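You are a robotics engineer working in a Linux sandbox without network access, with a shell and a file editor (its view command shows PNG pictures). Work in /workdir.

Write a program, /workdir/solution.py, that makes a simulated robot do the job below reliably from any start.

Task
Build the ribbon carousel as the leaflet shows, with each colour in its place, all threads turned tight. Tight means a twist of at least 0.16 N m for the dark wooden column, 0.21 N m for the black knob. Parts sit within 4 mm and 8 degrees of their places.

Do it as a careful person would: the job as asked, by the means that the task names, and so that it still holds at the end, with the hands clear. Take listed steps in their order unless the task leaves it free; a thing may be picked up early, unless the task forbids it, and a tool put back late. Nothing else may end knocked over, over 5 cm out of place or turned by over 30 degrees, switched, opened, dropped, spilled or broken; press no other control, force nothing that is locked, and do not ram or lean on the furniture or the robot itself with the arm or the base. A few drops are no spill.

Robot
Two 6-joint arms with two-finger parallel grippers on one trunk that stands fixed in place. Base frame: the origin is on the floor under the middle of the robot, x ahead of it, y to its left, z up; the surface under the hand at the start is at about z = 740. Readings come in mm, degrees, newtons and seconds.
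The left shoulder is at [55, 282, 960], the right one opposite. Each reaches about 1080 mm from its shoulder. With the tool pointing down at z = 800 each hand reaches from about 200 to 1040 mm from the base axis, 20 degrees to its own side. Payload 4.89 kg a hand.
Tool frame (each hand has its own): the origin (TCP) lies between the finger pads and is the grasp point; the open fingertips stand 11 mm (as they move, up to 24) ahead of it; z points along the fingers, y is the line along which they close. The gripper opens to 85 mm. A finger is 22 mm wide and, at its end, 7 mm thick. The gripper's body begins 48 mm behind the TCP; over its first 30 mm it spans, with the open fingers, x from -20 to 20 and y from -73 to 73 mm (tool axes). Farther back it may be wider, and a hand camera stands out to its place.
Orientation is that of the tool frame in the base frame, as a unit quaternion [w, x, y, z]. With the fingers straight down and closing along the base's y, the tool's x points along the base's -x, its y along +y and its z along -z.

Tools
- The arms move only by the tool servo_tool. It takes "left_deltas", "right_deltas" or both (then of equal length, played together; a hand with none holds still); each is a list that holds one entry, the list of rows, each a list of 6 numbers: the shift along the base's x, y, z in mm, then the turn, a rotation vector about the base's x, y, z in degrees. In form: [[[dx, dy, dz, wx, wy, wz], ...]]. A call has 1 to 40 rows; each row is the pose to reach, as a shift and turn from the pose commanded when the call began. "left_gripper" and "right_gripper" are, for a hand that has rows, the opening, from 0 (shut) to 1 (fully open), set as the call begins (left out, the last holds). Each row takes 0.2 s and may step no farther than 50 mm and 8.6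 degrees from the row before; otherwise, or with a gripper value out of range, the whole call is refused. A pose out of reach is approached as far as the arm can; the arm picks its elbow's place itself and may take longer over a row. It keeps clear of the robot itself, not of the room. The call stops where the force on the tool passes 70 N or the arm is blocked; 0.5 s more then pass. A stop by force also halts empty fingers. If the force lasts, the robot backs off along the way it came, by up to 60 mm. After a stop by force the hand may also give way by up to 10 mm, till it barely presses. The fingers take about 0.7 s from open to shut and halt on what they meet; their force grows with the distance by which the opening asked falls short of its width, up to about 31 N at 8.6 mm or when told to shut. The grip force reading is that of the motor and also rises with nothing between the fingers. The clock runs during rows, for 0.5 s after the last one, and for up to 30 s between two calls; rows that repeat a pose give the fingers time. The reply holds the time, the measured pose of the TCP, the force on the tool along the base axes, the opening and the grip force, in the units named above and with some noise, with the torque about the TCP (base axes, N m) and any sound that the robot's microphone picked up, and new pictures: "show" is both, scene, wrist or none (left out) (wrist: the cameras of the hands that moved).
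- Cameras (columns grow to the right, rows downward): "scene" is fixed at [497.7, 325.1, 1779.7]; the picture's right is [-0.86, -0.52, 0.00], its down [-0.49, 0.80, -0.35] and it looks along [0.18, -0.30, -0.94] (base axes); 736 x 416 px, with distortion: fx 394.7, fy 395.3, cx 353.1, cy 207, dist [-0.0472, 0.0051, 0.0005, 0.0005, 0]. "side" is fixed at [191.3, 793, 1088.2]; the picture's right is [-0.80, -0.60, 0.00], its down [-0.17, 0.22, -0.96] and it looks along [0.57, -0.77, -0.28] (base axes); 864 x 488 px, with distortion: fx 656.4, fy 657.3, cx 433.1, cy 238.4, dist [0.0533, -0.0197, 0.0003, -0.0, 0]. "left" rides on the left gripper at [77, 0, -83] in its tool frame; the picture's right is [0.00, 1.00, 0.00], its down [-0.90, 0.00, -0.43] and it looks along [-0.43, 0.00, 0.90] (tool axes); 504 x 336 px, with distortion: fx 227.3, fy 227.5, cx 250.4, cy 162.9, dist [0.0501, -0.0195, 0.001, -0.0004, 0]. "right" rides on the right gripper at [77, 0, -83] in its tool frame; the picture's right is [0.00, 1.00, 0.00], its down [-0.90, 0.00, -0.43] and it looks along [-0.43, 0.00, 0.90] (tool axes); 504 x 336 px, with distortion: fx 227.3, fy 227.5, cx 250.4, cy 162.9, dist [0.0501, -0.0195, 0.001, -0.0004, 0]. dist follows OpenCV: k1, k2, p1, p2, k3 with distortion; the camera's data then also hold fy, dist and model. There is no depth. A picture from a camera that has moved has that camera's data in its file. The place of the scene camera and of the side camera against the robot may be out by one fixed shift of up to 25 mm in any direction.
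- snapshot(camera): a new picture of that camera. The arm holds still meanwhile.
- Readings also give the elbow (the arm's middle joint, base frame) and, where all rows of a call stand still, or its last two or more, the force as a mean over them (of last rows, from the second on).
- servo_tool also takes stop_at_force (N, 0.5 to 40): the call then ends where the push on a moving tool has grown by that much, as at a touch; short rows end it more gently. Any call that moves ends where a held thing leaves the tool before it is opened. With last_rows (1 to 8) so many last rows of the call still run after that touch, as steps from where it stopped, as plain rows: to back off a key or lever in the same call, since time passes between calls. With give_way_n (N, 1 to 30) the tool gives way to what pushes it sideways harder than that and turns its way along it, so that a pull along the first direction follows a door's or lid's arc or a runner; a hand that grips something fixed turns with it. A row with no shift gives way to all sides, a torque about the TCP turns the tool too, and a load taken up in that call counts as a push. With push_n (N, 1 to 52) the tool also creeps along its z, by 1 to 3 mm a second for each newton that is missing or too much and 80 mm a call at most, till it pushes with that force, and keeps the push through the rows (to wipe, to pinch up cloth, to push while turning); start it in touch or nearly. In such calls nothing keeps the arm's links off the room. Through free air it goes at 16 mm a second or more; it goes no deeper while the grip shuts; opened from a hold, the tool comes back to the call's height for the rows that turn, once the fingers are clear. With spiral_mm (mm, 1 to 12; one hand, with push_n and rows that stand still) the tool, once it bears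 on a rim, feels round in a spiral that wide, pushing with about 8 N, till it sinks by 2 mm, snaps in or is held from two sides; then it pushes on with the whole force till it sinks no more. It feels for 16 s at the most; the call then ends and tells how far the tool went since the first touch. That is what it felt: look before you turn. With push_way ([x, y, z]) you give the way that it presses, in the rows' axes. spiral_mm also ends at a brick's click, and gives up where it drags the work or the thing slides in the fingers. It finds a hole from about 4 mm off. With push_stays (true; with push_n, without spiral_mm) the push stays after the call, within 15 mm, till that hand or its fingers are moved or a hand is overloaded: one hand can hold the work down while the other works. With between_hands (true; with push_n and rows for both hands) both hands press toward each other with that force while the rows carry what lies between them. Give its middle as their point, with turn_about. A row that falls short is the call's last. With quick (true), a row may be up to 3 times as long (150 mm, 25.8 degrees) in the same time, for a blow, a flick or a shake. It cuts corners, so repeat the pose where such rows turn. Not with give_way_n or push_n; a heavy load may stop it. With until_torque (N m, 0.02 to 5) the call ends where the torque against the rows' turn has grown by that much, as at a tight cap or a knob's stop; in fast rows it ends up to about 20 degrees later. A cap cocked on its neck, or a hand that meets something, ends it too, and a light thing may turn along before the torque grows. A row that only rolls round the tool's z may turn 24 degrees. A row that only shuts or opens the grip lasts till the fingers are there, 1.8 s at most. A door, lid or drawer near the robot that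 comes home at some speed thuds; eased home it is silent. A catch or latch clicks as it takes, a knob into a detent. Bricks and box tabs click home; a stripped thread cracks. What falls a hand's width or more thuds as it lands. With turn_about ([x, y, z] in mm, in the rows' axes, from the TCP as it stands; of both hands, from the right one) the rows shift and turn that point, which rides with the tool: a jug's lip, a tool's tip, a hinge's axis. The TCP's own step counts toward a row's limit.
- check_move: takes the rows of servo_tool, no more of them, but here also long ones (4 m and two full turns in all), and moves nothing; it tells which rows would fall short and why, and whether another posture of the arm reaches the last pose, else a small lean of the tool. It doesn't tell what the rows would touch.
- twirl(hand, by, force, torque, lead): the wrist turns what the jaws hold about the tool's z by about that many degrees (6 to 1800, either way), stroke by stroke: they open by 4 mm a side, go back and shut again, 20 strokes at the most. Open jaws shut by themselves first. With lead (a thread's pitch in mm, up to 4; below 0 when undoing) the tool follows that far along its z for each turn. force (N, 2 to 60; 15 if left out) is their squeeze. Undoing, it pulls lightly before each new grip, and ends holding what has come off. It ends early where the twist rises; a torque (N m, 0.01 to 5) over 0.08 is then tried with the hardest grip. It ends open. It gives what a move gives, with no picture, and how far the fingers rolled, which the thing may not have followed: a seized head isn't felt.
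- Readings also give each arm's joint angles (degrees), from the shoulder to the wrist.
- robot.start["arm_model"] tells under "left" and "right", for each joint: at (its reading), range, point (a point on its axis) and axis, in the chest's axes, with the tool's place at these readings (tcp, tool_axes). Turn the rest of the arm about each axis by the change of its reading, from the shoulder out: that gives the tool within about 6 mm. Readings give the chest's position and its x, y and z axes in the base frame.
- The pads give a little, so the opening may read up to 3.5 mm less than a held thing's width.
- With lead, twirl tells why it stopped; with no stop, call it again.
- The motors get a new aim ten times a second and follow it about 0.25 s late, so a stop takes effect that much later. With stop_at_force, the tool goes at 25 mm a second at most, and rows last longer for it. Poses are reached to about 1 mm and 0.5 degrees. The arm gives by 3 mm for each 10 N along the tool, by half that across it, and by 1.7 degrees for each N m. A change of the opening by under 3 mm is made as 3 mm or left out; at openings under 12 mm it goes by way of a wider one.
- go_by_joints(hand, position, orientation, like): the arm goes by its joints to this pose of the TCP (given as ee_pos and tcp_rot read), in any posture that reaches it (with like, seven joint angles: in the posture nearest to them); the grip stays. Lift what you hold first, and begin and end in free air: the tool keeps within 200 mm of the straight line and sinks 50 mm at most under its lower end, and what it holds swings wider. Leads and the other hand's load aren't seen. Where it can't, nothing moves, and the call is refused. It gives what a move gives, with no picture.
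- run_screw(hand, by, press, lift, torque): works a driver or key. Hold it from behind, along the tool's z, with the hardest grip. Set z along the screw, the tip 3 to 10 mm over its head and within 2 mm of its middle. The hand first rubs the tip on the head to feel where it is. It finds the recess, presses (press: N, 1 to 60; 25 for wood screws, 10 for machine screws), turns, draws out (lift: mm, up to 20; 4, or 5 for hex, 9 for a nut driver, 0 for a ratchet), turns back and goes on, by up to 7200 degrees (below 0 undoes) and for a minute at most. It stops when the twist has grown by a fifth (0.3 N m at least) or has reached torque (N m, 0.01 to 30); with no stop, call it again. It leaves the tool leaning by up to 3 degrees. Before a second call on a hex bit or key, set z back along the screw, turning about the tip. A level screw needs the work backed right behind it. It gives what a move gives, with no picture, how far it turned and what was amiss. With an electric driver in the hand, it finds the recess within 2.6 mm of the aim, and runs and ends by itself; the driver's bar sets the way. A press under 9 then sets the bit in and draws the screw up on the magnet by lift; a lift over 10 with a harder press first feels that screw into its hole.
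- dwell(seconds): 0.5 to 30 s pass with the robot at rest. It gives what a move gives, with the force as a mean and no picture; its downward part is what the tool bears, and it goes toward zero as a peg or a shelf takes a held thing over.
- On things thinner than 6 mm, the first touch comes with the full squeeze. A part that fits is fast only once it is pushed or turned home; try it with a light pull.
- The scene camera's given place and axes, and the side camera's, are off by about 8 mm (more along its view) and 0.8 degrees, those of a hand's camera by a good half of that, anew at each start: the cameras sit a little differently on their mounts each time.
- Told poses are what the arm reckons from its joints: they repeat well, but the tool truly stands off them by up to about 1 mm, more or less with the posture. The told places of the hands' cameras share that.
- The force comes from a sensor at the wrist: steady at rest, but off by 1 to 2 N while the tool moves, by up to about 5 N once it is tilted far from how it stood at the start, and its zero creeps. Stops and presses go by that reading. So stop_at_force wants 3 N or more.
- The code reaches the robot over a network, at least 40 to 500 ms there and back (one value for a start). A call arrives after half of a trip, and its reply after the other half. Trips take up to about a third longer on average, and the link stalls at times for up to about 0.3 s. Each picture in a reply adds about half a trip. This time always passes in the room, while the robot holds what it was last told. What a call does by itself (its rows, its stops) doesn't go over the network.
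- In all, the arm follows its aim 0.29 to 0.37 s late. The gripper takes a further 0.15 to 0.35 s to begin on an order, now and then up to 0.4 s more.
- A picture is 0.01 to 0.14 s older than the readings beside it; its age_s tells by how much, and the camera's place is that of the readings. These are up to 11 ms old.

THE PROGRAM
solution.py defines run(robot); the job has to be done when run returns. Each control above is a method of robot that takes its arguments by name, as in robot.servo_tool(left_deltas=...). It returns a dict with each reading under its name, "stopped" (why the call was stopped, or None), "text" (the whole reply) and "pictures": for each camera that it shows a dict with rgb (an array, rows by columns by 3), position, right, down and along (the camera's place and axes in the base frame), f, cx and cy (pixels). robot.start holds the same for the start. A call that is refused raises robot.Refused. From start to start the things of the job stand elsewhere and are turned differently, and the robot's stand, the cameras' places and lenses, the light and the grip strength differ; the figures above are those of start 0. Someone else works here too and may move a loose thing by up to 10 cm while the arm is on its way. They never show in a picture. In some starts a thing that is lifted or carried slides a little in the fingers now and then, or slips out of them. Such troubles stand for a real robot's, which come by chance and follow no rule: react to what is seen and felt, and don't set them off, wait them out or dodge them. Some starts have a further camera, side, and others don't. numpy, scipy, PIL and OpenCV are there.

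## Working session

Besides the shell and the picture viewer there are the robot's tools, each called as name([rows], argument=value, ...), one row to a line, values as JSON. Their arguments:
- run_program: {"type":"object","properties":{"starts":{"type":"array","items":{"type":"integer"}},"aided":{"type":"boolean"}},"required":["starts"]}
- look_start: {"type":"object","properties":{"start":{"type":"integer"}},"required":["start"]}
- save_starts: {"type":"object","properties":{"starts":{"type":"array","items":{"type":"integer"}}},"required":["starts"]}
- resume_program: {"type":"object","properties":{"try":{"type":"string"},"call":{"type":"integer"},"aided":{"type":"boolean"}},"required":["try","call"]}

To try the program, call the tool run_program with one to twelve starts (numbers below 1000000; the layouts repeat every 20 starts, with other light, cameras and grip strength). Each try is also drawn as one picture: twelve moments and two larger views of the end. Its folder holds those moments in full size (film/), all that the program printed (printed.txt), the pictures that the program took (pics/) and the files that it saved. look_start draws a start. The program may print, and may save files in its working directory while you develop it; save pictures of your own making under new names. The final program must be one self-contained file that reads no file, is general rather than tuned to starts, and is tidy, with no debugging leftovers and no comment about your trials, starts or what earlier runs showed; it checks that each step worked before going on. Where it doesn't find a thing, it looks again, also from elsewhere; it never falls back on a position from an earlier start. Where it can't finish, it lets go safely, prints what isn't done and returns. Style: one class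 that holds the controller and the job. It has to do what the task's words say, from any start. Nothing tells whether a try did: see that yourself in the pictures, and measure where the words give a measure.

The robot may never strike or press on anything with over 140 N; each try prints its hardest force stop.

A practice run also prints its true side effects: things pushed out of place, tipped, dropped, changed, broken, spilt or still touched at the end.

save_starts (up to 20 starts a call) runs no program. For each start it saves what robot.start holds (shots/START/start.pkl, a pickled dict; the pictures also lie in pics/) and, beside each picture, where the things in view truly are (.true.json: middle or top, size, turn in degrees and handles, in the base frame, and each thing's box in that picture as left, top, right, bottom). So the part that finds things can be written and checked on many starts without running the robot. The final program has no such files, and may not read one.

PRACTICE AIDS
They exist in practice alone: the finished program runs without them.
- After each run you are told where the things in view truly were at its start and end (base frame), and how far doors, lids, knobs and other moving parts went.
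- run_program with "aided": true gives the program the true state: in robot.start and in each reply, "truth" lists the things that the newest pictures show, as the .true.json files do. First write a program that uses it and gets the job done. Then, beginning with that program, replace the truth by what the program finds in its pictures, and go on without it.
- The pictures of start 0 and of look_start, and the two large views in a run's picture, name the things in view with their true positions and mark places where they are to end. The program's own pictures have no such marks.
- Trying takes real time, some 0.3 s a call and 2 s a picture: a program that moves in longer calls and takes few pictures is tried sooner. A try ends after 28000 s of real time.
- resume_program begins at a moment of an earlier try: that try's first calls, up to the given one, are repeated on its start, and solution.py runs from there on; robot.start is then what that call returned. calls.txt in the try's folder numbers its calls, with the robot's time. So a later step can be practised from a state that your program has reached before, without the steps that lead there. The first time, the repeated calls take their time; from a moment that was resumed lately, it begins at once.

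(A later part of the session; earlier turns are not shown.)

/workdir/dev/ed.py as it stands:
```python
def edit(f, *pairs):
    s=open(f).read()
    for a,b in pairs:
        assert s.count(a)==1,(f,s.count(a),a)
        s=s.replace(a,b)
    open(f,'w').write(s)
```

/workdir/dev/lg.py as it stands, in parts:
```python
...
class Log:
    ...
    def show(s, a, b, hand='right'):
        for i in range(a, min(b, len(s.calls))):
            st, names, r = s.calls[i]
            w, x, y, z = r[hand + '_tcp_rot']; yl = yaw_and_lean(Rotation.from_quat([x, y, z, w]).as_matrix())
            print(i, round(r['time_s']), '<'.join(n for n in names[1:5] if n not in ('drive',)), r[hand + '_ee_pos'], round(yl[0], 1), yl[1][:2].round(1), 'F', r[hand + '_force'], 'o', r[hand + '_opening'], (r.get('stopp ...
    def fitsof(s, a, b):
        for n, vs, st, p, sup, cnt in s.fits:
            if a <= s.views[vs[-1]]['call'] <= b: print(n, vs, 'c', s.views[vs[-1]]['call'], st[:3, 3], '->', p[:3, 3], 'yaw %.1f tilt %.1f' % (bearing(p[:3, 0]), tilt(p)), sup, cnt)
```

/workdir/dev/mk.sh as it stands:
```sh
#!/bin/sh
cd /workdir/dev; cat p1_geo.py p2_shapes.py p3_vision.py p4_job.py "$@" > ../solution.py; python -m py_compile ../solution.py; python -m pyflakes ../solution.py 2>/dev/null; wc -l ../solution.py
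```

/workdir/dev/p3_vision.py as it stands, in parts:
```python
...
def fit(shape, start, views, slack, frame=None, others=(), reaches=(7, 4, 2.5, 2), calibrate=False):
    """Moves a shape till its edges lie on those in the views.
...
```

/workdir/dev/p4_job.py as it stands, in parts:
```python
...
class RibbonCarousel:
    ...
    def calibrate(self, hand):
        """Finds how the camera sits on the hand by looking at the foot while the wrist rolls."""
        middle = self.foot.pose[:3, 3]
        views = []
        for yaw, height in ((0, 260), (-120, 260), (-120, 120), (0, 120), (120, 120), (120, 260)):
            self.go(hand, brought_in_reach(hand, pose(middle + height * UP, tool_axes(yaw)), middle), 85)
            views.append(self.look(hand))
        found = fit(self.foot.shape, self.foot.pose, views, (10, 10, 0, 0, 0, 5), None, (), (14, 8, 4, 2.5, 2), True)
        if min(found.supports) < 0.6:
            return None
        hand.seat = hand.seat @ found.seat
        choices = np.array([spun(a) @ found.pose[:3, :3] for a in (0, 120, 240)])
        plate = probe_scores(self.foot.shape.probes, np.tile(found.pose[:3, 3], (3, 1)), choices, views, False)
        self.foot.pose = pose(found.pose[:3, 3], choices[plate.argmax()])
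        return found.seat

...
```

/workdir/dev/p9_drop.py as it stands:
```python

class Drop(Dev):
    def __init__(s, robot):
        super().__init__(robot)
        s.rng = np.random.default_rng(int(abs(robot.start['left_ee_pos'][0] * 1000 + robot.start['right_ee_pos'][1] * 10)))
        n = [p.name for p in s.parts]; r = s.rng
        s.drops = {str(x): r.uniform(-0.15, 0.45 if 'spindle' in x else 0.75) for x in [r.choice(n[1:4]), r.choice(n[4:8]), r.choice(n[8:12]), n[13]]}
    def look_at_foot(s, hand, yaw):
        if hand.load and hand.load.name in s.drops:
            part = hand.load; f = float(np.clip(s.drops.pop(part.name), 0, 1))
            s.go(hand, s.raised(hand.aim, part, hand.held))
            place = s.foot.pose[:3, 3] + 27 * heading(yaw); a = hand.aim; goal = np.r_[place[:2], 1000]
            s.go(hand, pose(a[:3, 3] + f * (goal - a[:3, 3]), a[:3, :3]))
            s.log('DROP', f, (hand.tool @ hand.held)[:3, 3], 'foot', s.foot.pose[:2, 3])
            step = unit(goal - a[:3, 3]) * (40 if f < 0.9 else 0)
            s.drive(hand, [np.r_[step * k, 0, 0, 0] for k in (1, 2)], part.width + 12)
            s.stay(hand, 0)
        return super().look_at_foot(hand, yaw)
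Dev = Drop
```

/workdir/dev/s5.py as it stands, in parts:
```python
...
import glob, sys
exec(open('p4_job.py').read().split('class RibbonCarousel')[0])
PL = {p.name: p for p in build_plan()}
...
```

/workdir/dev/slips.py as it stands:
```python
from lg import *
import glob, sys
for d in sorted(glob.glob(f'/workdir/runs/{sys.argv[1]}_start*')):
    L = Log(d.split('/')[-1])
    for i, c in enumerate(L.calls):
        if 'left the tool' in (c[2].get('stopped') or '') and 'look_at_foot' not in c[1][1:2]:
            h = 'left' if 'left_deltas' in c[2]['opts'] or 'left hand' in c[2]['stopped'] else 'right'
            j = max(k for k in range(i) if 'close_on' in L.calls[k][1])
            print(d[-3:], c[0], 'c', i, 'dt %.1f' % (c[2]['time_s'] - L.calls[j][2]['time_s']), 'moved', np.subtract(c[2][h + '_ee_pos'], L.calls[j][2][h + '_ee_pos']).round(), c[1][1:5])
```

```bash
cd /workdir/runs && grep -h "back spindle" 018_start142/events.txt | cut -c1-170; grep -h "pink spool" 018_start146/events.txt | cut -c1-170;  grep -h "yellow spool" 018_start147/events.txt | cut -c1-170; grep -h "spindle: lower\|spindle: load moved" 018_start1{43,45,47,48,50}/events.txt | cut -c1-150
```

```text
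 282 c137 back spindle: begin
 289 c141 back spindle: take yaw/lean -0.0 [ 0. -0.  0.] pitch 0.0 open 26 at [ 692.01 -360.17  746.08] tilt 0.0
 339 c159 back spindle: load moved [  0.   -0.  -15.5] [0. 0. 0.] 0 view 34
 339 c159 back spindle: lower False spiral off [-1.2  -0.31 14.42] tilt 0.49 yaw -1.83
 351 c165 back spindle: NOTE travel touched [609.3   2.  891.5] [608.83   1.84 885.08]
 352 c166 back spindle: load moved [-0.   0.   7.5] [0. 0. 0.] 0 view 36
 359 c169 back spindle: lower True  off [-0.4  -0.23  7.02] tilt 0.26 yaw -2.86
 366 c174 back spindle: confirm True [ 0.32 -0.03 -1.15] tilt 0.1 (np.float64(0.68), 0) foot [np.float64(0.94)] [662.59  -0.75] 177.23
 599 c300 purple spool: tip back spindle [-0.31  0.05] (np.float64(0.82), 0)
 776 c396 yellow spool: tip back spindle [-0.06 -0.06] (np.float64(0.82), 0)
 933 c483 cover: tip back spindle [-0.16 -0.05] (np.float64(0.7), 0)
 712 c408 pink spool: begin
 717 c412 pink spool: take yaw/lean -0.0 [ 0. -0.  0.] pitch 0.0 open 64 at [754.8  346.51 746.8 ] tilt 0.0
 740 c425 pink spool: tip left spindle [-0.75  0.65] (np.float64(0.43), 0)
 764 c432 pink spool: lower False spiral off [ 2.19 -0.12 48.61] tilt 0.15 yaw -1.26
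 770 c437 pink spool: tip left spindle [-0.77  0.46] (np.float64(0.59), 0)
 781 c443 pink spool: lower True  off [ 0.4  -0.48  0.51] tilt 0.16 yaw -0.92
 787 c448 pink spool: confirm True [-0.05 -0.28  1.41] tilt 0.79 (np.float64(0.91), 0) foot [np.float64(0.93)] [790.84 -36.12] 89.44
 633 c342 yellow spool: begin
 640 c346 yellow spool: take yaw/lean -0.0 [ 0. -0.  0.] pitch 0.0 open 64 at [755.78 409.21 746.57] tilt 0.0
 664 c359 yellow spool: tip back spindle [-0.32  0.62] (np.float64(0.51), 0)
 689 c366 yellow spool: lower False spiral off [ 2.65  0.17 64.35] tilt 0.05 yaw -23.65
 695 c371 yellow spool: tip back spindle [-0.68  0.01] (np.float64(0.78), 0)
 707 c377 yellow spool: lower True  off [ 0.15 -0.23  0.59] tilt 0.24 yaw -23.77
 714 c382 yellow spool: confirm True [-0.66 -0.84  1.27] tilt 0.8 (np.float64(0.91), 0) foot [np.float64(0.9)] [711.21 -47.33] 111.23
 346 c155 back spindle: lower True spiral off [2.01 0.85 1.01] tilt 0.26 yaw 11.59
 395 c181 left spindle: lower True  off [-0.31  0.25  0.04] tilt 0.12 yaw -2.18
 443 c207 right spindle: lower True  off [-0.08  0.2   0.08] tilt 0.23 yaw -17.14
 384 c155 back spindle: lower True spiral off [-1.    0.49  0.08] tilt 0.47 yaw 0.11
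 442 c181 left spindle: lower True  off [-0.04 -0.28  0.33] tilt 0.11 yaw 0.57
 518 c208 right spindle: lower True spiral off [1.82 0.47 0.61] tilt 1.23 yaw -0.23
 292 c143 back spindle: load moved [ 0.01 -0.   -2.  ] [0. 0. 0.] 0 view 34
 293 c144 back spindle: lower True spiral off [2.96 1.14 1.5 ] tilt 0.16 yaw 21.9
 339 c170 left spindle: lower True  off [-0.41  0.21 -0.68] tilt 0.25 yaw 6.31
 382 c196 right spindle: lower True  off [-0.29 -0.33  0.57] tilt 0.35 yaw 5.96
 349 c147 back spindle: load moved [ 0.42 -0.    1.96] [0. 0. 0.] 0 view 33
 375 c151 back spindle: lower True spiral off [ 0.68  0.68 -2.71] tilt 0.64 yaw 25.92
 430 c177 left spindle: lower True  off [-0.13  0.12 -0.57] tilt 0.12 yaw -3.92
 490 c205 right spindle: lower True  off [0.17 0.21 0.08] tilt 0.16 yaw 11.48
 348 c154 back spindle: lower True  off [ 0.14  0.09 -0.6 ] tilt 0.27 yaw 15.87
 420 c181 left spindle: load moved [ 0. -0. -2.] [0. 0. 0.] 0 view 41
 420 c181 left spindle: lower True spiral off [ 1.71 -0.12  0.58] tilt 0.67 yaw 1.15
 473 c207 right spindle: lower True  off [-0.11 -0.16 -1.25] tilt 0.35 yaw 1.03
```

```bash
cd /workdir/dev && python - <<'E'
from ed import edit
edit('p4_job.py',("""        found = fit(self.foot.shape, self.foot.pose, views, (10, 10, 0, 0, 0, 5), None, (), (14, 8, 4, 2.5, 2), True)
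""","""        found = fit(self.foot.shape, self.foot.pose, views, (10, 10, 0, 0, 0, 5),
                    reaches=(30, 30, 20, 14, 8, 4, 2.5, 2), calibrate=True)
"""))
from lg import *
L=Log('018_start146'); L.show(426,433,'left'); L.show(438,444,'left'); L.fitsof(425,432); L.fitsof(437,440)
print([ (k,v) for k,v in L.calls[431][2].items() if 'spiral' in k or 'went' in k or 'felt' in k])
L=Log('018_start147'); L.show(360,367,'left'); L.show(372,378,'left')
E
```

```text
426 741 go<travel<insert<mount [742.3, -61.4, 930.7] -1.1 [ 0.1 -0.2] F [-0.3, 0.1, -0.5] o 47.9 
427 742 feel<travel<insert<mount [742.4, -61.5, 919.0] -1.1 [-0.  -0.2] F [-0.1, 0.4, -0.4] o 47.9 
428 743 stay<look<insert<mount [742.5, -61.5, 919.2] -1.1 [-0.  -0.2] F [0.1, 0.5, -0.5] o 47.9 
429 744 go<reach<lower<insert [742.5, -61.5, 919.2] -1.1 [-0.  -0.2] F [0.0, 0.5, -0.4] o 47.9 
430 746 feel<down_to<lower<insert [744.0, -62.1, 911.0] -1.1 [-0.  -0.2] F [-0.5, 0.7, 0.8] o 47.9 stopped in row 9 (left hand): the force on the too
431 763 lower<insert<mount<attempt [746.1, -62.3, 910.8] -1.3 [-0.1 -0.3] F [-0.1, 0.2, 5.2] o 47.9 
432 764 stay<look<lower<insert [746.1, -62.4, 910.8] -1.3 [-0.1 -0.3] F [-0.1, 0.1, 4.8] o 47.9 
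438 771 go<travel<insert<mount [742.8, -62.0, 930.7] -0.9 [-0.  -0.2] F [0.2, -0.3, -0.4] o 47.9 
439 772 feel<travel<insert<mount [742.6, -61.0, 918.9] -0.9 [-0.  -0.2] F [-0.4, -0.3, -0.6] o 47.9 
440 773 stay<look<insert<mount [742.6, -61.0, 919.1] -0.9 [-0.  -0.2] F [-0.6, -0.2, -0.5] o 47.9 
441 774 go<reach<lower<insert [743.4, -61.9, 918.8] -0.9 [ 0.3 -0.6] F [0.0, 0.2, -0.5] o 47.9 
442 778 feel<down_to<lower<insert [743.1, -61.9, 902.1] -0.9 [ 0.2 -0.6] F [-0.1, 0.4, -0.4] o 47.9 
443 781 feel<down_to<lower<insert [743.9, -62.7, 862.8] -0.9 [ 0.2 -0.6] F [-0.2, 0.5, 0.2] o 47.9 stopped in row 10 (left hand): the force on the to
peg_tip [115] c 425 [743.66 -62.39 760.  ] -> [742.92 -61.73 760.  ] yaw 89.3 tilt 0.0 0.43 0
measure_load [116] c 428 [742.62 -61.69 890.53] -> [742.29 -61.61 890.88] yaw -0.8 tilt 0.1 0.87 0
measure_load [117] c 432 [745.94 -62.57 882.48] -> [745.86 -62.51 882.61] yaw -0.9 tilt 0.1 0.87 0
peg_tip [119] c 437 [743.39 -62.22 760.  ] -> [742.62 -61.76 760.  ] yaw 89.4 tilt 0.0 0.59 0
measure_load [120] c 440 [742.72 -61.16 890.37] -> [742.32 -61.12 890.81] yaw -0.6 tilt 0.3 0.87 0
[('the left tool went since the first touch', [2.1, -0.1, 0.0])]
360 665 go<travel<insert<mount [691.7, 3.8, 946.0] -23.5 [0.  0.2] F [-0.1, -0.5, 0.2] o 48.1 
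361 666 feel<travel<insert<mount [691.7, 2.9, 934.1] -23.7 [0.  0.2] F [0.1, -0.3, 0.2] o 48.1 
362 668 stay<look<insert<mount [691.7, 3.0, 934.4] -23.7 [0.  0.2] F [0.0, -0.2, 0.1] o 48.1 
363 669 go<reach<lower<insert [692.0, 4.0, 933.9] -23.0 [0.  0.2] F [0.1, -0.4, 0.1] o 48.1 
364 671 feel<down_to<lower<insert [692.0, 3.0, 926.3] -23.1 [0.  0.2] F [0.2, -0.2, 1.3] o 48.1 stopped in row 8 (left hand): the force on the too
365 688 lower<insert<mount<attempt [694.6, 3.1, 926.1] -23.7 [-0.2 -0.2] F [0.1, 0.0, 4.0] o 48.1 
366 689 stay<look<lower<insert [694.6, 3.0, 926.1] -23.7 [-0.2 -0.2] F [0.1, -0.2, 4.2] o 48.1 
372 696 go<travel<insert<mount [691.6, 2.8, 945.7] -23.8 [-0.1  0.1] F [0.5, -0.5, -0.2] o 48.1 
373 698 feel<travel<insert<mount [691.8, 2.8, 933.9] -23.8 [-0.1  0.2] F [0.4, -0.2, 0.2] o 48.1 
374 698 stay<look<insert<mount [691.8, 2.8, 934.1] -23.8 [-0.1  0.1] F [0.2, -0.1, 0.0] o 48.1 
375 700 go<reach<lower<insert [691.8, 2.8, 934.0] -23.8 [-0.1  0.1] F [0.6, 0.1, -0.1] o 48.1 
376 703 feel<down_to<lower<insert [691.8, 2.9, 917.6] -23.8 [-0.1  0.1] F [0.0, -0.5, 0.2] o 48.1 
377 707 feel<down_to<lower<insert [692.7, 2.5, 862.4] -23.8 [-0.1  0.1] F [0.9, -0.5, 0.9] o 48.1 stopped in row 11 (left hand): the force on the to
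```

```bash
cd /workdir/dev && for b in 014 015 016 017 018; do python slips.py $b; done | cut -c1-150
```

```text
t69 purple spool c 297 dt 3.2 moved [  0.   0. 156.] ['go', 'travel', 'look_from', 'look_down']
t84 dark wooden column c 56 dt 5.2 moved [ 17. 161. 155.] ['go', 'travel', 'look_from', 'look_down']
120 back spindle c 165 dt 1.7 moved [-0.  0. 30.] ['go', 'take', 'fetch', 'mount']
120 red spool c 352 dt 4.1 moved [  2. -12. 159.] ['go', 'travel', 'look_from', 'look_down']
126 cover c 513 dt 2.7 moved [ -1.   0. 152.] ['go', 'travel', 'look_from', 'look_down']
136 yellow spool c 467 dt 4.8 moved [ -18. -261.  193.] ['go', 'travel', 'look_from', 'look_down']
136 cover c 569 dt 2.7 moved [  0.  -0. 153.] ['go', 'travel', 'look_from', 'look_down']
141 teal spool c 330 dt 5.0 moved [  40. -109.  172.] ['go', 'travel', 'look_from', 'look_down']
144 yellow spool c 350 dt 4.3 moved [ -49. -155.  175.] ['go', 'travel', 'look_from', 'look_down']
145 pink spool c 435 dt 2.8 moved [-0. -0. 40.] ['go', 'travel', 'look_from', 'look_down']
```

```bash
cd /workdir/dev && python - <<'E'
from ed import edit
edit('p9_drop.py',("s.drops = {str(x): r.uniform(-0.15, 0.45 if 'spindle' in x else 0.75) for x in [r.choice(n[1:4]), r.choice(n[4:8]), r.choice(n[8:12]), n[13]]}",
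"s.drops = {str(x): r.uniform(-0.15, 0.6) for x in [n[0], n[12], n[13]]}"))
E
./mk.sh p9_dev.py p9_drop.py
```

```text
1387 ../solution.py
```

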